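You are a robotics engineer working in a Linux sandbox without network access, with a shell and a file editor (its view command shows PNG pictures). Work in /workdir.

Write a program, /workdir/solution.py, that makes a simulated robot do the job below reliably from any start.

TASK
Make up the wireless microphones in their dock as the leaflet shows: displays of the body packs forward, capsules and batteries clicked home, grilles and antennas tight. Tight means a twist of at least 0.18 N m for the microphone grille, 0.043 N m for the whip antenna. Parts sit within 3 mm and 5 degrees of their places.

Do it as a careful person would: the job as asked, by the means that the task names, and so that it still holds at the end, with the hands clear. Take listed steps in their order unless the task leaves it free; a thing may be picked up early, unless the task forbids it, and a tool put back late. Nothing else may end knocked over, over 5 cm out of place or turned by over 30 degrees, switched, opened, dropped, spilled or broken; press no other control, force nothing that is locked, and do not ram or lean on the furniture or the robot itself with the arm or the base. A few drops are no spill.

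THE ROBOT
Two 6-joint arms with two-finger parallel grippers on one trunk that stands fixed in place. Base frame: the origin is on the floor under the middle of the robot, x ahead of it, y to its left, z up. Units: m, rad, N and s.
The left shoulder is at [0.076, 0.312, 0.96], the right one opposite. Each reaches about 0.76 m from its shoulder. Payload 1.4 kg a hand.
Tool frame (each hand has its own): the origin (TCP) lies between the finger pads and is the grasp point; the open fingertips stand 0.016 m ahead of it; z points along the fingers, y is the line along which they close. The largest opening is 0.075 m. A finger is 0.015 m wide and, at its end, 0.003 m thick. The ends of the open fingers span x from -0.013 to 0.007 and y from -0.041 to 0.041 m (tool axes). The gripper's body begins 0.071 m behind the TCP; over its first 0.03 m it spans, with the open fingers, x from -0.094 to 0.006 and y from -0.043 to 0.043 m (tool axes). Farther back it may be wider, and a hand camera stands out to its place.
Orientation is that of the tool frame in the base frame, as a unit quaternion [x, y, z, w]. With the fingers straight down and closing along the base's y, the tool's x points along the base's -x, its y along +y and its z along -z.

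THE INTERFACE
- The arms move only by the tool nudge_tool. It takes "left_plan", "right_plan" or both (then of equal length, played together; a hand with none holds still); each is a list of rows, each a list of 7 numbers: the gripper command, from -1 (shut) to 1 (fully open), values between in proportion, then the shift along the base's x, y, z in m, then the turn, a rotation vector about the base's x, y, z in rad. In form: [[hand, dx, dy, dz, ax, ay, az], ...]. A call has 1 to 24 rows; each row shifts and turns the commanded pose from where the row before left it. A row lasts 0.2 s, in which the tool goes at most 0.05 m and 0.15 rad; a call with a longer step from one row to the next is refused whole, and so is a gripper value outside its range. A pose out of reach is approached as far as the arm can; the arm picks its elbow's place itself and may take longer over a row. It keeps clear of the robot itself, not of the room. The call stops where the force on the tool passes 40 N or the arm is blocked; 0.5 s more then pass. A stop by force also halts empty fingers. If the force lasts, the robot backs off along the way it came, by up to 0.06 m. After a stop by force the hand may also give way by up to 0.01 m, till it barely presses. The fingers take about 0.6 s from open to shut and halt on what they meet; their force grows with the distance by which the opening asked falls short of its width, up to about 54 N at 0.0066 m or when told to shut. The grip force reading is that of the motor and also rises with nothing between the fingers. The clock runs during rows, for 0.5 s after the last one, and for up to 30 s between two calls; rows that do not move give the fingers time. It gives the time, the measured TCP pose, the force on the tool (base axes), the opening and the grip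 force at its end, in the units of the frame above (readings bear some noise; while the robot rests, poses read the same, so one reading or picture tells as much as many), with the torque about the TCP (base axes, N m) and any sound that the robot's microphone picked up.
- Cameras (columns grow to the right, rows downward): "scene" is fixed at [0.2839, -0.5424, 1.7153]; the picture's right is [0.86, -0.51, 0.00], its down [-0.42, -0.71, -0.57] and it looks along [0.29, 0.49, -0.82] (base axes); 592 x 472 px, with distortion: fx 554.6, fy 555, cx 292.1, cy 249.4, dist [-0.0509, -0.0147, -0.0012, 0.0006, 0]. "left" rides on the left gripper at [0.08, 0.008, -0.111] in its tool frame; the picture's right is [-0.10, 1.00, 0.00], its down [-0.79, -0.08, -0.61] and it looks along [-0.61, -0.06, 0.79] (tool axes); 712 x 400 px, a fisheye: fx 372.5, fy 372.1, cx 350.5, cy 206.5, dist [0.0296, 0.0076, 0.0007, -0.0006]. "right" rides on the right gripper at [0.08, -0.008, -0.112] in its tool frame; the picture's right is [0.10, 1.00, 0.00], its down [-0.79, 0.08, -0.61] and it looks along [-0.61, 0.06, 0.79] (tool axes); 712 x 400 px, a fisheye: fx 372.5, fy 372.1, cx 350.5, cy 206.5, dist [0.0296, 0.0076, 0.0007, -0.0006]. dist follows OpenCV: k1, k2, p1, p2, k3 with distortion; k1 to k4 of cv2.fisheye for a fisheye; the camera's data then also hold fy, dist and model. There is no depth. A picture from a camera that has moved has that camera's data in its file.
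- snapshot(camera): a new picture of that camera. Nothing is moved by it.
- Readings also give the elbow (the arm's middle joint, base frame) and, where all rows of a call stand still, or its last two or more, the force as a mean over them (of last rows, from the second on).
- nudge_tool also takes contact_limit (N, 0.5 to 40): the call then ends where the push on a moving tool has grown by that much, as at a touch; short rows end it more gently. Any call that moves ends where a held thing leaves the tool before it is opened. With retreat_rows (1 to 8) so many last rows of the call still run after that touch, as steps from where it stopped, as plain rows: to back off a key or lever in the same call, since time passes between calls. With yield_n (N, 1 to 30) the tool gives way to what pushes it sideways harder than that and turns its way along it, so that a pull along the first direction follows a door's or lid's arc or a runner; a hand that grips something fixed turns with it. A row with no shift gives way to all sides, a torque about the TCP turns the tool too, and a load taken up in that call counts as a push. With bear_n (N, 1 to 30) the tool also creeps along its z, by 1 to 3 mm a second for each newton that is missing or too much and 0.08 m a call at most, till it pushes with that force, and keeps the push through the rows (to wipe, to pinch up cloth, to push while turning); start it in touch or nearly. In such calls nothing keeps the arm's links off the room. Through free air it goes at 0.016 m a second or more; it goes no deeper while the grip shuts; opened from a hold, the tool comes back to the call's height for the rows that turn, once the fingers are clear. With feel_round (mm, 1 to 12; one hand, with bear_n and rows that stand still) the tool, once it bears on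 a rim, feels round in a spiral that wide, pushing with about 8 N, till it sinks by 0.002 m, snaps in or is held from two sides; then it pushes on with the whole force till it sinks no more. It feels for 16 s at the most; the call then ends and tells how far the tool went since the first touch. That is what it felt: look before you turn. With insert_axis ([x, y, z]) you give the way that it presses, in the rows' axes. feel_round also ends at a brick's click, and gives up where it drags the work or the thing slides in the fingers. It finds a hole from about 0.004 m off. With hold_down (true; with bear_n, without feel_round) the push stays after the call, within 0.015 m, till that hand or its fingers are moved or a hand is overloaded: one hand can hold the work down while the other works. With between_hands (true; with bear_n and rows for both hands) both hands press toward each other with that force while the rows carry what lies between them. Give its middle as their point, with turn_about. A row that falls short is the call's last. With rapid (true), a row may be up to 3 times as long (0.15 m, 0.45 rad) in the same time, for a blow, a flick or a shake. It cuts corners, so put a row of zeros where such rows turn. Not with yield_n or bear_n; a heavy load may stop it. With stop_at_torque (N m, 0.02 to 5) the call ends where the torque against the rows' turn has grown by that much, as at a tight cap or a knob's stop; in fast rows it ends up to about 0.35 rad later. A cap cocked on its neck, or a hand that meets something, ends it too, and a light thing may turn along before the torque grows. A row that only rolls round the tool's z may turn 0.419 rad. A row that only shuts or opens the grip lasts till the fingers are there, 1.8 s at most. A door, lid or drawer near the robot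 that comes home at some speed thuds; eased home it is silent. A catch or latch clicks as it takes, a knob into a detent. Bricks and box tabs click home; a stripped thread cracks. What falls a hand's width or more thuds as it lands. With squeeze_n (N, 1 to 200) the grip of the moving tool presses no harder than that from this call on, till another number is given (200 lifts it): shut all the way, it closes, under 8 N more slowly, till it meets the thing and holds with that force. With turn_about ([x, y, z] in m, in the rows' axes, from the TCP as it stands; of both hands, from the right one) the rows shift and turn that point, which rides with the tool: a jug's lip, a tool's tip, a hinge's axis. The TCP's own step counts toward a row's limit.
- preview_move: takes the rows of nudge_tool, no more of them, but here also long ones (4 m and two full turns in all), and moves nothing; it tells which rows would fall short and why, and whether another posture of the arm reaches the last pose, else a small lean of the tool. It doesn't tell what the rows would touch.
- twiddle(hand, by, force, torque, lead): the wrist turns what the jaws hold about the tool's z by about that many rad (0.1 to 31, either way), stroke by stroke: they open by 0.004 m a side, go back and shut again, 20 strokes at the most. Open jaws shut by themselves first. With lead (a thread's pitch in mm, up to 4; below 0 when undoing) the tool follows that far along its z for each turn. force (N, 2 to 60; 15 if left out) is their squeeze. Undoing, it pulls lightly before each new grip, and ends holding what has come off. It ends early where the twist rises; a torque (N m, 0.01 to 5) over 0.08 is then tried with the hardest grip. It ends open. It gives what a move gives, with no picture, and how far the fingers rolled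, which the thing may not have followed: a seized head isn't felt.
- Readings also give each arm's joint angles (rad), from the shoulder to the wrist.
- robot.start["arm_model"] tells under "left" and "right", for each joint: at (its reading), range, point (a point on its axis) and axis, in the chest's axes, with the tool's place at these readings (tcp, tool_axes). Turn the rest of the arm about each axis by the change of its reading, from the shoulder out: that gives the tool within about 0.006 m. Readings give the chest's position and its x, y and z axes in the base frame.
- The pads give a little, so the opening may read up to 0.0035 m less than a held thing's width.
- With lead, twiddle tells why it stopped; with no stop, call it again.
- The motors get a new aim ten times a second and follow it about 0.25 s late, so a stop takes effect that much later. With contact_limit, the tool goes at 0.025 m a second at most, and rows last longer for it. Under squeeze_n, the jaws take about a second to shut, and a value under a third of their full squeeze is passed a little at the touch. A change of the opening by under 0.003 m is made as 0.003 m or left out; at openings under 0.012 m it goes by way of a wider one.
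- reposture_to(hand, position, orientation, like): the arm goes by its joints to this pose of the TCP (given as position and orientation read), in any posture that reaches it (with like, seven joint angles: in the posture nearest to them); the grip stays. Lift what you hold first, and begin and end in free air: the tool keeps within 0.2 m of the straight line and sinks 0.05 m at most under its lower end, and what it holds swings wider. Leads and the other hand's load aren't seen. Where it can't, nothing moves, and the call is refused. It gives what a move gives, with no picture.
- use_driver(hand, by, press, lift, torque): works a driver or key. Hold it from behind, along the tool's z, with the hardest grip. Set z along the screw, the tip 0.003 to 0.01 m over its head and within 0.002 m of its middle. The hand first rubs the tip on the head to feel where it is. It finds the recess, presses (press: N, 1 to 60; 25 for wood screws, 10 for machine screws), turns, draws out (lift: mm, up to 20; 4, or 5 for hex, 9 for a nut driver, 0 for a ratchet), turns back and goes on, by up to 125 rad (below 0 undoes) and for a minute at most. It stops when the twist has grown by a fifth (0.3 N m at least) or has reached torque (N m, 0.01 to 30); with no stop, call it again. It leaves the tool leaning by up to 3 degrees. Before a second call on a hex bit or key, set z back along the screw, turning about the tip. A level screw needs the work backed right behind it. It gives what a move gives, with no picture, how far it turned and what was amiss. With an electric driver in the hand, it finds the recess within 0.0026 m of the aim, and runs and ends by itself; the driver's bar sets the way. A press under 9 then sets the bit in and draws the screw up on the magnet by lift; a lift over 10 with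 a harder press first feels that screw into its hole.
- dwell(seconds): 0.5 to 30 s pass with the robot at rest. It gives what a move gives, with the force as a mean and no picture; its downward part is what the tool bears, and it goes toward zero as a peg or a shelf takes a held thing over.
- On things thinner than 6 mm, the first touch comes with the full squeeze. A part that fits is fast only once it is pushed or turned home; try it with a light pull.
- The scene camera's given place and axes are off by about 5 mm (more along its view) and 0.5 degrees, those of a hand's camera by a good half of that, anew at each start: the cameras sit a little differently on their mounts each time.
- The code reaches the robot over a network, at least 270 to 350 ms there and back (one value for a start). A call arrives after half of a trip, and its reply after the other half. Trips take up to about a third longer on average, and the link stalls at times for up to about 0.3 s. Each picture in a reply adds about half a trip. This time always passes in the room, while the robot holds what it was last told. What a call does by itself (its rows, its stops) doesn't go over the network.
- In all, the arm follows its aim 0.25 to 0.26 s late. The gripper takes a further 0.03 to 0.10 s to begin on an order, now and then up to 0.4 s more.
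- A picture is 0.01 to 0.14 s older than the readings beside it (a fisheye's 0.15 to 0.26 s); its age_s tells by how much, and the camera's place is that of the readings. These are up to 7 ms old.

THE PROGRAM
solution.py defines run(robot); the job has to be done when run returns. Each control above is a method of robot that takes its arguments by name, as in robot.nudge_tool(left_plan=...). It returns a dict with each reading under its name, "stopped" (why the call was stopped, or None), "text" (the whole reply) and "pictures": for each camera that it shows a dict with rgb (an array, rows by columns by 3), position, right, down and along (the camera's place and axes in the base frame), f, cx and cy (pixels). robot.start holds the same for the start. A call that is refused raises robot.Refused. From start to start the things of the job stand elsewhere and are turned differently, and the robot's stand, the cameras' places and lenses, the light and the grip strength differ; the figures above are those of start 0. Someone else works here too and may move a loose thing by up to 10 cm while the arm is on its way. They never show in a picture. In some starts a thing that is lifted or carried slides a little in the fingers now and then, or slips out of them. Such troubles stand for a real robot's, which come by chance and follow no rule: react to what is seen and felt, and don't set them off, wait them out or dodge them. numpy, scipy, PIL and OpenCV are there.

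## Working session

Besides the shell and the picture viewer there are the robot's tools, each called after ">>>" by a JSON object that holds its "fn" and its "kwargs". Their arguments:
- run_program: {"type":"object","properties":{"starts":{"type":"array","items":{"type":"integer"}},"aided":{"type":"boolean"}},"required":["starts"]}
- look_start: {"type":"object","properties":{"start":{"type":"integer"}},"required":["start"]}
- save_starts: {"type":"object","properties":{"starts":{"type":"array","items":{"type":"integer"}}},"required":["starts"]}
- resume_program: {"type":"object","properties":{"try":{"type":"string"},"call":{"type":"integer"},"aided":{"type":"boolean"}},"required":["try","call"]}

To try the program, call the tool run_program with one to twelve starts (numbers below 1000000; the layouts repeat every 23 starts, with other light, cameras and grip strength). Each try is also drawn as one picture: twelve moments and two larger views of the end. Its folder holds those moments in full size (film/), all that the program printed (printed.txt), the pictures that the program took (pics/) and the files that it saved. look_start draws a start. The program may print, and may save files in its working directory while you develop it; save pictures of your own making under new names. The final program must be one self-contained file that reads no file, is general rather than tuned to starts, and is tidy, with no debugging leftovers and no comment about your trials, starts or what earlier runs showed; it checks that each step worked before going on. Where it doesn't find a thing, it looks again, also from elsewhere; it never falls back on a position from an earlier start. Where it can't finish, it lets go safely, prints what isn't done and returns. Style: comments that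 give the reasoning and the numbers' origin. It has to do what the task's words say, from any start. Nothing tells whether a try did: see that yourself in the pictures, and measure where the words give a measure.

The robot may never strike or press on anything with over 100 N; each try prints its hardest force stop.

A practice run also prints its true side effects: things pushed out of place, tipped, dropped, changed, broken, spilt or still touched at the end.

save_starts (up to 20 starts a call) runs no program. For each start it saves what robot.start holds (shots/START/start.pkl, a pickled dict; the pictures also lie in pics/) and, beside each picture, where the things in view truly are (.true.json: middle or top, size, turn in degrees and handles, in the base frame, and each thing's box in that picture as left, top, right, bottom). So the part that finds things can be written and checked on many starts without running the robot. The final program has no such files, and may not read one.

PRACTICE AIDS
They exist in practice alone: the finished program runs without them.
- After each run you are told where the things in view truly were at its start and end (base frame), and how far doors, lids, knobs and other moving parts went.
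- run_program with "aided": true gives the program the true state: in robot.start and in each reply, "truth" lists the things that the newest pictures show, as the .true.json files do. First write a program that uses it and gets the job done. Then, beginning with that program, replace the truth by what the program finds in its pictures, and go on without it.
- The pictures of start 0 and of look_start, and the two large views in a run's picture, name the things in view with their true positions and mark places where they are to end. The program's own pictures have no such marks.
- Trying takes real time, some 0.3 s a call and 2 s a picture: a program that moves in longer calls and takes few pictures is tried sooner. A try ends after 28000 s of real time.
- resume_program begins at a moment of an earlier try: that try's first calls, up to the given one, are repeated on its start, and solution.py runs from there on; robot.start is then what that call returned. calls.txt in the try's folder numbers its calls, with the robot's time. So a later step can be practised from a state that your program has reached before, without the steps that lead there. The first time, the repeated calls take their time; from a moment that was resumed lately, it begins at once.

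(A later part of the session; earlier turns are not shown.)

View /tmp/h225.png

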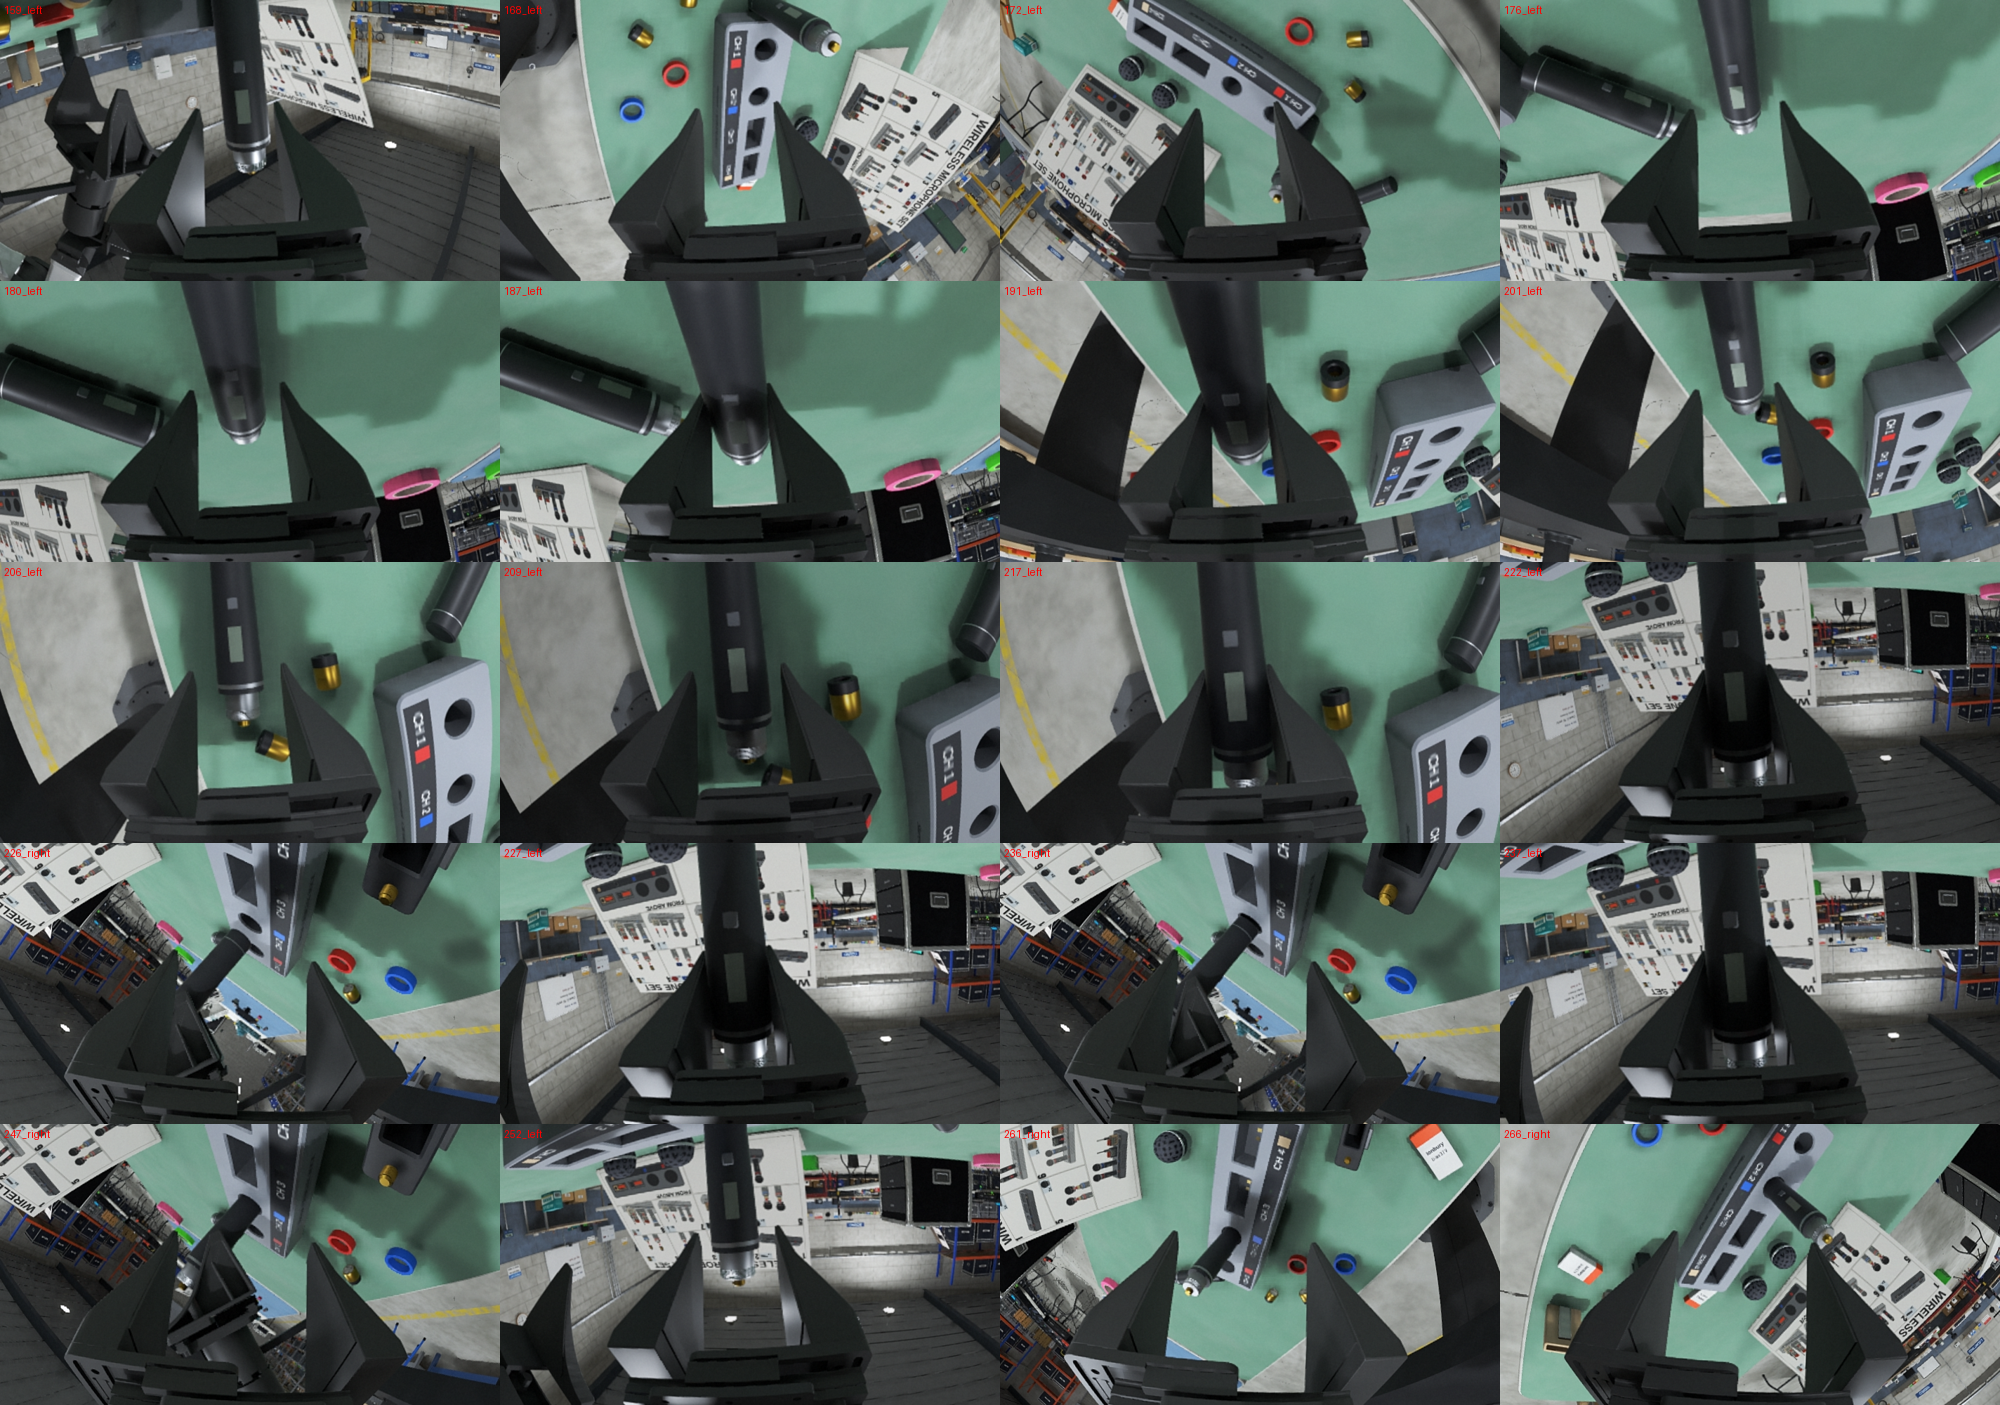

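```bash
cd /workdir; python3 - <<'E'
import glob,re
from PIL import Image,ImageDraw
names=['013_left','017_left','021_left','034_right','038_right','052_left','078_left','082_right','083_left','086_right','090_right','105_right','109_right','123_right','128_right','141_right','154_right','155_left','272_right','280_right']
W=Image.new('RGB',(4*500,5*281))
for i,n in enumerate(names):
    im=Image.open('runs/064_start225/pics/%s.png'%n).resize((500,281));ImageDraw.Draw(im).text((4,4),n,fill='red');W.paste(im,(i%4*500,i//4*281))
W.save('/tmp/h225b.png')
E
sed -n 1,265p src/e_sight.py; sed -n 449,530p src/e_sight.py
```

```text
# ----------------------------------------------------------------------------
# What lies where, as seen
# ----------------------------------------------------------------------------
# The robot's shelf, column, mast and turntables, measured in the scene pictures.
TRUNK = Shape('trunk', [brick((-80, 160), (-470, 470), (850, 900), HAND_COLOUR), tube(90, 0, 860, HAND_COLOUR),
                        tube(35, 900, 1500, HAND_COLOUR, at=(-20, 0))]
              + [tube(40, 900, 1000, HAND_COLOUR, at=base[:2] / MM) for base in BASE.values()])
# The leaflet is an A3 card that leans back by 28 degrees over a flat foot; its face looks along -y.
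PAPER = (200, 197, 188)
LEAFLET = Shape('leaflet', [Solid([(x, y + back, z) for x in (-210, 210) for y, z in ((0, 0), (140, 263)) for back in (0, 2)],
                                  PAPER, tapered=True), brick((-210, 210), (0, 193), (0, 1), PAPER)], mottled=True,
                fringe=[(x, -15, 0) for x in range(-210, 211, 30)] + [(x, 0.53 * z, z) for x in (-225, 225) for z in range(0, 200, 25)])
LARGE = [LEAFLET, DOCK, HOLDER]
STOCK = LARGE + [RED_RING, BLUE_RING, BLACK_PACK, BEIGE_PACK] + 2 * [HANDLE, CAPSULE, GRILLE, ANTENNA, BATTERY]

RESTING = spread_of((1.0, 1.0, 0.05), (0.05, 0.05, 1.0))  # on the table: free only to slide and turn
PERCHED = spread_of(0.8, 1.8)
REACH, CELL = 0.8, 0.01
CELLS = np.stack(np.meshgrid(np.arange(0, 1.2, CELL), np.arange(-1, 1, CELL), TABLE_Z), -1)[:, :, 0]


def reach_to(points):
    """How far points are, in plan, from the nearer arm's turntable."""
    return np.hypot(points[..., 0] - BASE['left'][0], np.abs(points[..., 1]) - BASE['left'][1])


def telling(view, thing):
    """Whether a picture can tell how a thing lies. It can't at a grazing angle, nor of a pack that is seen edge-on.
    How a grille has rolled shows only from close above."""
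    sight = unit(view.eye - thing.middle)
    if thing.may_roll:
        return angle_between(sight, UP) < 58 * DEG and view.grain(thing.middle) < 0.9 * MM
    return angle_between(sight, UP) < 68 * DEG and (thing.shape not in PACKS or abs(sight @ thing.T[:3, 1]) > 0.2)


def perched(shape, T):
    """Whether a fallen part rests on a curve or on another thing, so that its height and tilt are not exactly known."""
    flat = shift(0, 0, TABLE_Z) @ np.array(RESTS.get(shape, [UPRIGHT]) + FALLS.get(shape, []) * (shape is not GRILLE))
    across = np.inf if shape in ROUND else 0.06
    return not np.all(np.abs(np.abs(flat[:, 2]) - np.abs(T[2])) < [across, across, 0.06, 4 * MM], 1).any()


class Thing(Frame):
    def __init__(self, estimate, shape):
        super().__init__(estimate, None, np.eye(4), RESTING, shape)
        self.name, self.seat = shape.name, None
        self.freedom, self.pivot = RESTING, None
        self.grain = np.inf  # of the last picture in which its colours were matched; inf while its pose is in doubt
        self.fell = False
        self.slide = None  # the spread by which it may slide in a hand or a seat

    def rest_on(self, parent, local, freedom, pivot=None):
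        """Set the pose, with the spread by which the thing can move there."""
        self.freedom, self.pivot = freedom, pivot
        self.put(parent, local, freedom, pivot)

    def move_to(self, T):
        self.origin = self.origin @ inverse(self.T) @ T

    def shake(self, share):
        """Allow for a move by this share of its freedom. However often they are shaken, a seat keeps its part about
        its axis, and the pads keep flat sides square to them."""
        keep = np.sqrt(max(1 - share ** 2, 0))
        if self.seat and self.parent:
            self.estimate.fade(self.slot, np.array([keep, keep, 1, keep, keep, keep]), 0)
        elif isinstance(self.parent, Arm) and self.shape not in ROUND:
            self.estimate.fade(self.slot, np.array([1, keep, 1, keep, 1, keep]), 0)
        self.loosen(share * self.freedom, self.pivot)

    def jolt(self, share):
        """A push on a part may have shifted all that it sits on."""
        self.shake(share)
        if isinstance(self.parent, Thing):
            self.parent.jolt(share)

    def rides_on(self, frame):
        return self.parent is frame or (isinstance(self.parent, Thing) and self.parent.rides_on(frame))

    @property
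    def loose(self):
        return self.parent is None or self.parent.shape is HOLDER

    @property
    def may_roll(self):
        return self.fell and self.shape is GRILLE

    @property
    def root(self):
        """The loose thing that carries this one."""
        return self if self.loose or not isinstance(self.parent, Thing) else self.parent.root

    @property
    def middle(self):
        return place(self.T, self.shape.centre)


class Sight:
    def __init__(self, robot):
        self.robot, self.estimate, self.rng = robot, Estimate(), np.random.default_rng(0)
        self.arms = [Arm(robot, side, self.estimate) for side in BASE]
        self.arms[0].partner, self.arms[1].partner = self.arms[::-1]
        self.fingers = {arm: [Frame(self.estimate, arm, np.eye(4), spread_of(0.2, 0.1), f) for f in FINGERS]
                        for arm in self.arms}
        self.scene = Frame(self.estimate, None, camera_pose(robot.start['pictures']['scene']), spread_of(6, 0.5))
        self.things, self.lost = [], [Thing(self.estimate, shape) for shape in STOCK]
        # Cells of the table that were seen with nothing on them: ever, and in the present search.
        self.bare, self.searched = np.zeros((2,) + CELLS.shape[:2], bool)

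    def all(self, shape):
        return [thing for thing in self.things if thing.shape is shape]

    def forget(self, thing):
        if thing in self.things:
            self.things.remove(thing)
            self.lost.append(thing)
        self.searched[:] = False

    def in_view(self, view, thing):
        corners = thing.shape.centre + thing.shape.size / 2 * np.array([[0, 0, 0], *np.eye(3), *-np.eye(3)])
        return view.shows(view.project(place(thing.T, corners))).any()

    def look(self, arm=None):
        """Take a picture with an arm's camera, else the scene camera, and bring all that is known up to date.

        Gives (edge length, share found) for each thing in view.
        """
        name, camera = (arm.side, arm.camera) if arm else ('scene', self.scene)
        picture = self.robot.snapshot(camera=name)['pictures'][name]
        if arm:
            arm.set_read(camera_pose(picture) @ inverse(arm.mount))  # the same reading with more digits
            for frame, sign in zip(self.fingers[arm], (-1, 1)):
                frame.put(arm, shift(0, sign * arm.width / 2, 0), spread_of((0.2, 0.6, 0.2), 0.1))
        view = self.view = View(picture, camera.T)
        canvas, things = Canvas(view), [thing for thing in self.things if self.in_view(view, thing)]
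        for thing in things:
            thing.shake(0.12)
        seen = self.align(canvas, camera, things)
        if seen is None:
            return {}
        self.chart(canvas)
        for thing in {t.root for t in things if t.root.loose}:
            length, share = np.array([seen[t] for t in things if t.root is thing]).T
            if length @ (0.4 - share) > 3:
                thing.grain = np.inf
        # Edges only polish a pose. Colours tell where a thing has gone, or which way round it lies, so they
        # are asked again when its edges fit poorly or it shows far larger than before, if the view can tell.
        doubted = [t for t in things if t.loose and seen[t][0] > 5 and telling(view, t)
                   and (seen[t][1] < 0.6 or max(view.grain(t.middle), 0.008 * t.shape.radius) < 0.85 * t.grain)]
        if (doubted or self.lost) and self.bare.sum() > 100:
            seen.update(self.fit(view, camera, self.find(canvas, camera, doubted, seen)))
        return {thing: seen[thing] for thing in self.things if thing in seen}

    def align(self, canvas, camera, things):
        """Fit the estimate to a picture; gives None if that can't be used.

        Where most edges are missed, the hand may be farther from its readings than was allowed for. That is tried too.
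        """
        estimate, arm, trials = self.estimate, camera.parent, []
        x, cov = estimate.x, estimate.cov
        for doubt in (0, 1, 2) if arm else (0,):
            estimate.x, estimate.cov = x.copy(), cov.copy()
            canvas.view.T = camera.T
            if doubt:
                estimate.loosen(arm.play, doubt * spread_of(2.5, 0.8))
            usable = self.register(canvas, camera, things)
            seen = self.fit(canvas.view, camera, things + self.fingers.get(arm, [])) if usable else None
            length, share = np.array([(20, 0.7 * usable)] + [seen[t] for t in things if usable and not t.rides_on(arm or camera)]).T
            trials.append((np.average(share, weights=length) - 0.08 * bool(doubt), seen, estimate.x, estimate.cov))
            if trials[-1][0] > 0.6:
                break
        _, seen, estimate.x, estimate.cov = max(trials, key=lambda trial: trial[0])
        if len(trials) > 1: print('   align', np.array([t[0] for t in trials]) * 100, estimate.x[arm.play] * 1e3)  # DEV
        canvas.view.T = camera.T
        return seen

    def pin(self, view, camera, thing, pixel, noise):
        """Take it that a thing's middle is seen at this pixel."""
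        view.T = camera.T
        H = view.rates(thing.middle[None])[0] @ (thing.rates() - camera.rates())
        self.estimate.observe(H, H @ self.estimate.x + pixel - view.project(thing.middle), [noise] * 2)
        view.T = camera.T

    def register(self, canvas, camera, things):
        """Where the picture may be off by more than edges can bridge, first bring the things onto their colours.

        Such errors are mostly the camera's, so they shift all things together in a few ways. These are searched.
        Gives whether the picture can be used: one that shows only scraps of what is known would fit anywhere.
        """
        view, seeing = canvas.view, camera.rates()
        things = [t for t in things if not t.rides_on(camera.parent or camera) and view.shows(view.project(t.middle))]
        if not things:
            return True
        values, vectors = np.linalg.eigh(self.estimate.cov)
        twists = [(t.rates() - seeing) @ vectors * np.sqrt(np.maximum(values, 0)) for t in things]
        middles = np.array([t.middle for t in things])
        ways, sizes, modes = np.linalg.svd(np.vstack(view.rates(middles) @ twists), full_matrices=False)
        doubt = np.median(np.linalg.norm((ways * sizes).reshape(len(things), -1), axis=1))  # pixels
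        if doubt < 7:
            return True
        self.hide_robot(canvas, camera)
        dabs = [[a[0] for a in canvas.dabs(t.shape, t.T[None], 60)[:3]] + [swatches(t.shape)[3][:60]] for t in things]
        points, area, distance, tints = map(np.concatenate, zip(*dabs))
        pixels, owner = view.project(points), np.repeat(np.arange(len(things)), 60)
        shifts = view.rates(points) @ (twists @ modes[:6].T)[owner]
        area *= render(view.eye, unit(points - view.eye), [(t.shape, t.T) for t in things])[2] == owner
        # Small things pin a picture as well as large ones do.
        area /= np.sqrt(np.bincount(owner, area) + 50)[owner]
        mottled = np.array([t.shape.mottled for t in things])[owner]

        def rate(tries):
            at, in_picture = canvas.under(pixels + np.einsum('ndk,...k->...nd', shifts, tries))
            shown = area * in_picture * (distance < canvas.depth[at])
            return shown * canvas.gain(at, misfit(canvas.tints[at], tints), mottled), shown

        tries, best = self.rng.normal(size=(1500, shifts.shape[2])), None
        for step in (0.5, 0.3, 0.15, 0.08, 0.04):
            order = np.argsort(0.5 * np.sum(tries ** 2, 1) - in_batches(lambda some: rate(some)[0].sum(1), 100, tries))
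            best = tries[order[0]]
            tries = np.vstack([best, np.repeat(tries[order[:20]], 25, 0) + step * self.rng.normal(size=(500, len(best)))])
        gains, shown = rate(best)
        matched = np.bincount(owner, gains) > 0.3 * np.bincount(owner, area) + 0.1
        print('   register %.0f of %.0f, %d of %d, doubt %.0f' % (gains.sum(), shown.sum(), matched.sum(), len(things), doubt))  # DEV
        if gains.sum() < max(0.4 * shown.sum(), 1.6 * doubt):
            return doubt < 14
        pixels = view.project(middles) + (ways[:, :6] * sizes[:6] @ best).reshape(-1, 2)
        for k in np.nonzero(matched)[0]:
            self.pin(view, camera, things[k], pixels[k], 3 + 0.1 * things[k].shape.radius / view.grain(middles[k]))
        return True

    def screens(self, view, frames):
        """All the other bodies that may hide these frames."""
        screens = [(t.shape, t.T) for t in self.things if t not in frames and self.in_view(view, t)] + [(TRUNK, np.eye(4))]
        for arm in self.arms:
            screens += arm.bodies()[:1] if self.fingers[arm][0] in frames else arm.bodies()
        return screens

    def fit(self, view, camera, frames):
        """Fit the estimate to the picture's edges.

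        A thing that fits poorly may have been nudged or caught on a wrong edge, so it gets a second try with
        more play. Whatever still isn't where it should be is left out, and the rest fitted again.
        """
        estimate, seen, retried = self.estimate, {}, False
        start, screens = estimate.x.copy(), self.screens(view, frames)
        while frames:
            cov, length, agreed = fit_edges(view, camera, frames, screens)
            seen.update(zip(frames, zip(length, agreed)))
            poor = [f for f in frames if isinstance(f, Thing) and seen[f][0] > 15 and seen[f][1] < 0.6]
            wrong = [f for f in frames if seen[f][0] > 0 and seen[f][1] < 0.45]
            if not wrong and (retried or not poor):
                estimate.cov = cov
                break
            estimate.x = start.copy()
            if poor and not retried:
                for thing in poor:
                    thing.shake(2.5)
            else:
                screens += [(f.shape, f.T) for f in wrong]
                frames = [f for f in frames if f not in wrong]
            retried = True
        view.T = camera.T
        return seen

    def find(self, canvas, camera, doubted, seen):
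        """Look for lost and doubted things. Gives those that got a new pose.

        The thing with most evidence goes first and takes its pixels from the others.
        """
        view, outline, found = canvas.view, CELLS[self.bare][:, :2], []
        self.hide_robot(canvas, camera)
        canvas.keep_to(outline)
        for thing in self.things:
            if thing not in doubted:
                canvas.paint(thing.shape, thing.T)
        for thing in list(doubted):
            rating = canvas.rate(thing.shape, thing.T[None])
            if rating.shown > 0.5 and (rating.bare > 0.5 or (rating.shown > 0.85 and seen[thing][1] < 0.4)):
                doubted.remove(thing)
                self.forget(thing)
            # A part of a long thing would fit as well farther along it.
            elif rating.shown < (0.85 if thing.shape is DOCK or (thing.shape in LARGE and seen[thing][1] > 0.6) else 0.5):
                doubted.remove(thing)
                canvas.paint(thing.shape, thing.T)
                if rating.bare > 0.12 and rating.size > 1000:
                    print('   bare', thing.name, rating)  # DEV
                    thing.grain = np.inf
        for large in (True, False):
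            sought = {t: self.guesses(canvas, t, outline) for t in doubted + self.lost if (t.shape in LARGE) == large}
            while sought := {t: guesses for t, guesses in sought.items() if guesses}:
                offers = {t: self.offers(canvas, t, guesses) for t, guesses in sought.items()}
                thing = max(offers, key=lambda t: offers[t][0][0] if offers[t] else 0)
                if not offers[thing]:
                    break
                best = [offer for offer in offers[thing][:3] if offer[0] > 0.7 * offers[thing][0][0]]
                result = self.polish(canvas, thing, best)
                if result is None:
                    sought[thing] = [guess for guess in sought[thing] if not any(guess[1] is offer[2] for offer in best)]
                    continue
                if not (thing in doubted and seen[thing][1] > 0.6 and not thing.may_roll
                        and same_pose(thing.shape, result[0], thing.T, MM + 2 * view.grain(thing.middle))):
                    self.settle(view, camera, thing, *result)
                    found.append(thing)
                whole = thing.shape not in LARGE or canvas.rate(thing.shape, thing.T[None]).shown > 0.85
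                thing.grain = view.grain(thing.middle) if whole and telling(view, thing) else np.inf
                canvas.paint(thing.shape, thing.T)
                del sought[thing]
        # Of two things that seem to stand in one place, the smaller is a piece of the larger or its shadow. The
        # leaflet is too thin for that to show, so whatever touches it when it is found is sought anew.
        for small, large in product([t for t in self.things if t.parent is None], repeat=2):
            if small.shape.radius < large.shape.radius:
                least = 2 * MM if large.shape is LEAFLET and large in found and not small.seat else -5 * MM
                if large.shape.distance(place(inverse(large.T) @ small.T, small.shape.skin)).min() < least:
                    print('   overlap', small.name, large.name)  # DEV
                    self.forget(small)
        return [thing for thing in found if thing in self.things]

    def settle(self, view, camera, thing, T, parent):
        if thing in self.lost:
            self.lost.remove(thing)
            self.things.append(thing)
        if parent:
            thing.rest_on(parent, inverse(parent.T) @ T, spread_of(0.4, 0.7), np.zeros(3))
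        else:
            thing.rest_on(None, T, PERCHED if perched(thing.shape, T) else RESTING)
            thing.loosen(spread_of((200, 200, 0), 0) + 3 * thing.freedom)
            self.pin(view, camera, thing, view.project(thing.middle), 1.5)
```

```bash
cd /workdir; sed -n 1,265p src/g_skills.py; sed -n 1,140p src/h_fitting.py
```

```text
# ----------------------------------------------------------------------------
# Seats: where each part belongs, and how it goes in
# ----------------------------------------------------------------------------
class Fit:
    """Heights are in mm above a part's final place: it first meets its seat at `entry`, is safe to let go
    below `release`, and is lowered to `landing` if it can be. `aim` is how exactly it has to be lined up,
    and `play` how far it can shift (mm) and lean (degrees) once it sits."""

    def __init__(self, entry, release, landing, squeeze, aim, play, **station):
        self.entry, self.release, self.landing, self.aim = entry * MM, release * MM, landing * MM, aim * MM
        self.squeeze, self.play, self.station = squeeze, spread_of(*play), {'gap': RELEASE_GAP, **station}
        self.stops = np.linspace(self.landing, max(self.release - 3 * MM, self.landing), 4)
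        self.deep = entry - landing > 10


RING_FIT, PACK_FIT = Fit(20, 11, 0, 15, 0.5, (0.3, 0.3)), Fit(36, 24, 0, 50, 0.5, (0.6, 0.7))
FITS = {
    HANDLE: Fit(36, 20, 0, 40, 0.8, (0.4, 0.4)), RED_RING: RING_FIT, BLUE_RING: RING_FIT,
    CAPSULE: Fit(8, 4.5, 1.5, 35, 0.5, (0.3, 0.3), pushing=True),
    GRILLE: Fit(36, 11, 3, 30, 0.5, (0.3, 0.3)),
    BLACK_PACK: PACK_FIT, BEIGE_PACK: PACK_FIT,
    # On its short stud the antenna stands safely only once its thread has caught, so it is turned at once.
    ANTENNA: Fit(6, 3.9, 1.8, 15, 0.4, (0.15, 0.3), swing=3),
    # The antenna stands 6 mm from the battery's side, so the fingers can only start the battery in its slot.
    BATTERY: Fit(47.5, 38.5, 35.5, 30, 0.5, (0.3, 0.4), gap=5 * MM),
}


class Seat:
    def __init__(self, world, place_name, shape, below, at=(0, 0, 0)):
        self.world, self.shape, self.below, self.home = world, shape, below, shift(np.multiply(at, MM))
        self.name, self.fit, self.done = '%s %s' % (place_name, shape.name), FITS.get(shape), False
        self.start_over()
        # A grasp that has been tried costs more from then on, so that what fails isn't done over and over.
        self.tried = shape in GRASPS and np.zeros((2, len(GRASPS[shape].cost)))

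    def start_over(self):
        self.clicked, self.presses, self.turned, self.tight = False, 0, 0.0, 0

    @property
    def part(self):
        return next((thing for thing in self.world.things if thing.seat is self), None)

    @property
    def base(self):
        if self.below.part is None:
            raise Trouble('the %s is not there' % self.below.shape.name)
        return self.below.part

    def at(self, height):
        """The pose of a part so high above its place."""
        return self.base.T @ self.home @ shift(0, 0, height)

    def miss(self, thing):
        """How far a part's foot is off the seat's axis, how high it is above its place, and how much it leans."""
        local = inverse(self.at(0)) @ thing.T
        return np.hypot(*local[:2, 3]), local[2, 3], angle_between(local[:3, 2], UP)

    def holds(self, thing):
        """Whether a part is in far enough to be let go. That it has gone down a deep seat says more than pictures of a strained hand do."""
        aside, height, _ = self.miss(thing)
        return aside < (7 if self.fit.deep else 2.5) * MM and height < self.fit.release

    def take_to_be(self, height, doubt):
        """The part has been moved to about this height above its place; pictures will tell the last `doubt` millimetres."""
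        self.part.origin = shift(0, 0, height - self.miss(self.part)[1]) @ self.part.origin
        self.part.loosen(spread_of((0, 0, doubt), 0))

    def sits(self):
        aside, height, lean = self.miss(self.part)
        return np.hypot(aside, max(height, 0)) < 3 * MM and lean < 5 * DEG

    def stations(self, thing, grasps=None):
        """Where the part is best let go, and else the highest place from which it slides home by itself."""
        fit = self.fit
        for height in np.unique(fit.stops[[0, -1]]):
            yield Station(self.world, thing, self.at(height), fit.entry - height + 0.02, grasps=grasps, **fit.station)


# ----------------------------------------------------------------------------
# Carrying things
# ----------------------------------------------------------------------------
IN_HAND = spread_of((1.2, 0.4, 1.2), (0.6, 1.5, 0.6))  # the jaws fix y; a part can slide and rock between them
FLAT_IN_HAND = IN_HAND * [1, 1, 1, 0.25, 1, 0.25]
SLIDE_IN_HAND = spread_of((4, 0, 4), (0, 8, 0))
WIGGLES = np.array([(0, 0), (0, -2), (0, 2), (2, 0), (-2, 0)]) * MM
FULL_SQUEEZE = 200
WEIGHTS = {HANDLE: 1.8, BLACK_PACK: 0.8, BEIGE_PACK: 0.8}  # newtons, from the arm's sag; the rest weigh about 0.3
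CLEAR_GRAIN = 1.4 * MM  # with larger pixels, a small part's pose is too unsure to plan on


class Hands:
    def __init__(self, world):
        self.world, self.seen, self.balked = world, {}, False
        self.failures = 0  # at the present step

    def travel(self, arm, q):
        """Go to a posture by a clear way."""
        route = self.world.route(arm, q)
        if route is None:
            raise Trouble('no clear way for the %s arm' % arm.side)
        arm.follow(route)

    def park(self, arm):
        if not arm.parked:
            self.travel(arm, arm.home)

    def go_and_view(self, arm, points, cost, busy=()):
        """Bring an arm's camera to where it sees the points. Gives whether it got there."""
        for q in islice(self.world.viewpoints(arm, np.array(points), cost, busy), 3):
            route = self.world.route(arm, q)
            if route:
                try:
                    arm.follow(route)
                    return True
                except Trouble as trouble:
                    print(trouble)
        return False

    def look_down_at(self, point, turn=0, away=0.22):
        """Bring a free hand's camera over a point, from a side chosen by chance. Gives that arm, or None."""
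        arms = sorted(self.world.arms, key=lambda arm: np.linalg.norm(BASE[arm.side] - point))
        side = self.world.rng.uniform(0, 2 * np.pi)
        for arm in (arm for arm in arms[::(-1) ** turn] if not arm.load):
            self.park(arm.partner)
            if self.go_and_view(arm, [point], lambda azimuth, elevation, distance: (
                    10 * np.abs(distance - away) + 2 * np.abs(elevation - 55 * DEG) - 0.5 * np.cos(azimuth - side))):
                return arm
        return None

    def tour(self, till_found, scatter=0.0):
        """Look over the table from each arm's overviews, or from postures scattered round them."""
        world = self.world
        side = np.mean([thing.middle[1] for thing in world.lost] or [0])
        for arm in world.arms[::1 if side >= 0 else -1]:
            self.park(arm.partner)
            for q in OVERVIEWS * MIRROR[arm.side] + scatter * world.rng.uniform(-1, 1, OVERVIEWS.shape):
                if till_found and not world.lost:
                    return
                clear = joint_room(q) > 0.05 and world.room(arm, q[None], arm.width, loaded=True)[0] > 0.025
                if route := clear and world.route(arm, q):
                    arm.follow(route)
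                    world.look(arm)

    def look_from_afar(self):
        for arm in self.world.arms:
            self.park(arm)
        self.world.look()

    def take_stock(self):
        """Look with the scene camera, then with the hands' from ever other places, till nothing is missing."""
        world, first = self.world, not self.world.things
        if first:
            world.look()  # the leaflet stands higher than the hands do at first
        elif self.failures > 1:
            self.tour(till_found=True)  # the coarse scene picture may show the same shadow for a part over and over
        self.look_from_afar()
        self.tour(till_found=not first)
        # What no clear picture has borne out may be something else, and would keep the true thing from being sought.
        for thing in [t for t in world.things if t.loose and t.shape is not LEAFLET]:
            try:
                self.clear_up(thing, CLEAR_GRAIN * (1 if thing.fell else 2))
            except Trouble:
                self.tour(till_found=True)
        for thing in world.lost:
            thing.fell = True
        for _ in range(8):
            spot = world.blind_spot() if world.lost and world.things else None
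            if spot is not None and (arm := self.look_down_at(spot + 0.01 * UP)):
                world.look(arm)
        self.tour(till_found=True, scatter=0.3)

    def call_witness(self, arm, points, top, bottom):
        """A camera judges distance poorly, so the free hand's looks on from the side while the tool works between
        the poses `top` and `bottom` and backs off. Gives the arms that look."""
        busy = arm.joints(np.array([T @ shift(0, 0, -back) for T in (top, bottom) for back in (0, BACK_OFF)]))
        sight = points[0] - arm.camera.T[:3, 3]
        heading, side = np.arctan2(sight[1], sight[0]), self.world.rng.uniform(0, 2 * np.pi)
        # The view may be what made an attempt fail, so from then on chance has a say in it.
        chance = min(self.failures, 3)
        rise = 20 * DEG + chance * self.world.rng.uniform(0, 15 * DEG)

        def cost(azimuth, elevation, distance):
            return 10 * distance + 3 * np.cos(azimuth - heading) ** 2 + 2 * np.abs(elevation - rise) - chance * np.cos(azimuth - side)

        # Where the points themselves are hidden, what stands just above them tells nearly as much.
        came = any(self.go_and_view(arm.partner, spots, cost, busy) for spots in (points, points[:1] + 0.02 * UP, points[:1] + 0.04 * UP))
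        return [arm.partner, arm] if came else [arm]

    def sees(self, arm, thing):
        """Whether a new picture shows a thing. One in a hand or a seat is followed if it has slid there."""
        self.seen = self.world.look(arm)
        length, share = self.seen.get(thing, (0, 0))
        # Most edges still fit a thing that has slid along itself. In the other hand it shows too small for fine doubts.
        least, enough = {arm: (8, 0.85), arm.partner: (40, 0.5)}.get(thing.parent, (8, 0.65))
        if not thing.loose and length > least and share < enough:
            share = self.world.retrace(arm, thing, length, share)
        return length > 8 and share > 0.45

    def inspect(self, thing):
        """Look at a thing from close by, from up to three sides. One that none of them shows counts as lost."""
        for turn in range(3):
            arm = thing in self.world.things and self.look_down_at(thing.middle, turn, 0.19 + thing.shape.radius)
            if arm and self.sees(arm, thing):
                return
        self.lose(thing)
        raise Trouble('the %s is gone from its place' % thing.name)

    def clear_up(self, thing, grain=CLEAR_GRAIN):
        """Inspect a thing whose pose is in doubt, or a loose one known only from coarser pictures. Gives whether it was."""
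        if not (thing.grain > grain if thing.loose else thing.grain == np.inf):
            return False
        if thing.shape is DOCK and thing.grain == np.inf:
            self.look_from_afar()  # the fingers mostly hide some of it, and a part would fit as well farther along
        for _ in range(3):
            self.inspect(thing)
            if thing.grain < (CLEAR_GRAIN if thing.fell else np.inf) or not thing.loose:
                break
        else:
            if any(seen.root is thing and length > 30 and share < 0.5 for seen, (length, share) in self.seen.items()):
                self.lose(thing)
                raise Trouble('the %s is gone from its place' % thing.name)
        thing.grain = min(thing.grain, grain)
        return True

    def expect(self, arm, thing):
        """Look at a thing that the hand is making for; someone may have moved it, or what it sits on."""
        was = thing.T
        missed = not self.sees(arm, thing) and (thing.loose or thing.root.grain == np.inf)
        # From here it may just be hidden. That is believed once it has been seen in its place again from elsewhere.
        hidden = self.failures and thing in self.seen and self.seen[thing][0] <= 8 and thing.root.grain < np.inf
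        if (missed and not hidden) or np.linalg.norm(gap(thing.T, was) / spread_of(25, 25)) > 1:
            thing.root.grain = np.inf
            thing.fell |= self.failures > 0  # by now it is likelier to have been knocked over
            raise Trouble('the %s is not where it was thought to be' % thing.name)

    def lose(self, thing):
        """A part has fallen, with all that is on it. The dock can only have been moved, and keeps its parts."""
        if thing.shape is DOCK:
            return self.world.forget(thing)
        for rider in [t for t in self.world.things if t is thing or t.rides_on(thing)]:
            rider.hang_on(None, RESTING)
            rider.seat, rider.fell = None, True
            self.world.forget(rider)

    def confirm(self, arm, thing):
        if not self.sees(arm, thing):
            self.inspect(thing)

    def slipped(self, arm):
        return arm.width < arm.load_width - 5 * MM

    def check_load(self, arm):
        """Make sure that the thing is still in the hand, and see how it lies there now."""
        thing = arm.load
        if self.slipped(arm):
            self.unload(arm)
            self.lose(thing)
            raise Trouble('the %s slipped out of the %s hand' % (thing.name, arm.side))
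        thing.shake(1.5)
        self.sees(arm, thing)

    def approach(self, arm, thing, grasp, width, spare):


# ----------------------------------------------------------------------------
# Fitting parts: setting them in, pressing them home, screwing them tight
# ----------------------------------------------------------------------------
HOVER = 6 * MM
# Where to aim, try by try, when a part lands on the rim of its seat: twice at the middle, then round it.
HOPS = [(0, 0)] * 2 + [(radius * MM * np.cos(a), radius * MM * np.sin(a))
                       for radius, first in ((1.1, 0), (2.0, 30)) for a in (first + np.array([0, 120, 240, 60, 180, 300])) * DEG]


class Fitter(Hands):
    def landing(self, arm, mouth):
        """Turns of turntable, shoulder and elbow that bring the held thing's foot to a point, and how far off
        it would land, sideways and outward, if the shoulder turned alone."""
        foot = arm.load.T[:3, 3]
        J = arm.jacobian_at(foot)[:, :3]
        turns = np.linalg.solve(J, mouth - foot)
        across = J - np.outer(J[:, 1], J[2] / J[2, 1])
        return turns, (np.linalg.norm(across, axis=0) * np.abs(turns))[[0, 2]]

    def line_up(self, arm, mouth, within):
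        """Trim single joints till the shoulder alone would set the held thing's foot on a point.

        Each joint that moves adds its own stick and slip, so the last millimetres are left to just one.
        """
        for _ in range(10):
            turns, miss = self.landing(arm, mouth)
            if miss.max() < within:
                return True
            foot = arm.load.T[:3, 3]
            rise, change = arm.jacobian_at(foot)[2], np.zeros(6)
            change[[0, 2]] = turns[[0, 2]] * (miss > within)
            height = foot[2] - mouth[2] + rise @ change
            if not 3 * MM < height < 10 * MM:
                change[1] = (HOVER - height) / rise[1]
            arm.trim(change)
        return False

    def watch(self, arm, eyes, seat):
        """Look at the held thing and its seat with each of these arms' cameras."""
        shares = []
        for eye in eyes:
            self.sees(eye, arm.load)
            # The seat's own edges may be faint from there; all that moves with it can vouch for it.
            for group in ([seat.base], [thing for thing in self.world.things if thing.root is seat.base.root]):
                length, share = np.array([self.seen.get(thing, (0, 0)) for thing in group]).T
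                shares += [np.average(share, weights=length)] if length.sum() > 8 else []
        if max(shares, default=1) < 0.45:
            seat.base.grain = seat.base.root.grain = np.inf
            raise Trouble('the %s is not where it was thought to be' % seat.base.name)

    def hover(self, arm, eyes, seat, spin, hop):
        """Line the held thing up over its seat, till new pictures ask for no more than a trifle.

        Gives whether it is free of the seat: a thread may catch unawares, and the light part below then rises with it.
        """
        thing, fit, askew = arm.load, seat.fit, True
        for _ in range(4):
            if askew:
                arm.go(self.tool_for(arm, seat.at(fit.entry + HOVER) @ spin), 0.3, 2 * MM, thing.local[:3, 3])
            self.watch(arm, eyes, seat)
            if seat.holds(thing):
                return False
            mouth = place(seat.at(fit.entry - MM), (*hop, 0))
            was = self.landing(arm, mouth)[1].max()
            askew = np.abs(gap(thing.T, seat.at(0) @ spin)[3:]).max() > 1.5 * DEG or was > 10 * MM
            if not askew and self.line_up(arm, mouth, fit.aim) and was < 4 * fit.aim:
                break
        return True

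    def set_back(self, arm, seat):
        """Lower the held thing till the part that has risen with it sits in this seat again."""
        T = arm.T
        self.creep(arm, lambda height: shift(0, 0, height) @ T, -max(seat.miss(seat.part)[1], 0), 1)
        self.relax(arm)
        seat.take_to_be(0, 2)

    def lowest_stop(self, arm, seat, spin):
        """How far the hand can follow the thing into its seat and still back off, the way that it lies in the fingers now."""
        tools = self.tool_for(arm, seat.at(seat.fit.stops) @ spin)
        there, *after = ((joint_room(q) > 0) & (self.world.room(arm, q, arm.width, low=True) > -MM)
                         for q in arm.joints(tools @ shift(0, 0, -BACK_OFF * np.array([[0], [0.5], [1]]))))
        if not there.any():
            raise Trouble('the %s has turned in the hand' % arm.load.name)
        return seat.fit.stops[np.argmax(there * (1 + sum(after)))]

    def insert(self, arm, seat, spin):
        """Set the held thing into its seat, so far that it can be let go."""
        thing, fit = arm.load, seat.fit

        def tool(height):
            return self.tool_for(arm, seat.at(height) @ spin)

        self.carry_to(arm, seat.at(fit.entry + 0.02) @ spin)
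        mouth = place(seat.at(fit.entry), [(0, 0, 0), (0, 0, 0.008)])
        eyes = self.call_witness(arm, mouth, tool(fit.entry), tool(self.lowest_stop(arm, seat, spin)))
        self.watch(arm, eyes, seat)
        for hop in HOPS:
            self.lowest_stop(arm, seat, spin)
            if not self.hover(arm, eyes, seat, spin, hop):
                print('   caught', seat.miss(thing), tr(self.world, thing, seat.base))  # DEV
                if not seat.base.loose:
                    self.set_back(arm, seat.below)
                return
            print('   hop', np.array(hop) * 1e3, 'lined up', gap(thing.T, seat.at(fit.entry) @ spin) * 1e3, tr(self.world, thing))  # DEV
            bottom = self.lowest_stop(arm, seat, spin)
            for _ in range(3):
                turns = self.landing(arm, seat.at(fit.entry - 0.005)[:3, 3])[0]
                arm.trim(np.eye(6)[1] * turns[1])
                if seat.miss(thing)[1] < fit.entry - 0.003:
                    break
            print('   set in', gap(thing.T, seat.at(fit.entry) @ spin) * 1e3, tr(self.world, thing))  # DEV
            # A part that slips off under a push sends the hand diving, so only one in a deep seat gets pushed.
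            if bottom < seat.miss(thing)[1] < fit.entry - 2.5 * MM:
                self.creep(arm, tool, bottom, 3 * fit.deep)
            if seat.miss(thing)[1] < fit.release:
                self.relax(arm)
                thing.shake(1)
                seat.base.jolt(1)
                self.watch(arm, eyes, seat)
                print('   seen', gap(thing.T, seat.at(fit.landing) @ spin) * 1e3, tr(self.world, thing, seat.base))  # DEV
                if seat.holds(thing):
                    return
            if seat.miss(thing)[1] < fit.entry - 0.01 and not self.creep(arm, tool, fit.entry, 3):
                raise Trouble('the %s is stuck' % seat.name)
            self.withdraw(arm, shift(0, 0, fit.entry + HOVER - seat.miss(thing)[1]) @ arm.T)
            arm.allow_for_strain()
            seat.base.shake(1)
            seat.base.loosen(spread_of((0, 0, 3 * (seat.shape is ANTENNA)), 0))
            self.check_load(arm)
        raise Trouble('the %s did not go in' % seat.name)

    def leave_in(self, arm, seat, spin, height):
        """Let go of a part that comes to rest in its seat at about that height; it may also stick or slide on."""
        thing = arm.load
        thing.seat, thing.slide = seat, spread_of((0, 0, max(seat.miss(thing)[1] / MM, 4) / 2), 0)
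        thing.rest_on(seat.base, seat.home @ shift(0, 0, height) @ spin, seat.fit.play, seat.home[:3, 3])
        thing.loosen(0.3 * thing.slide)
        seat.base.jolt(0.7)
```

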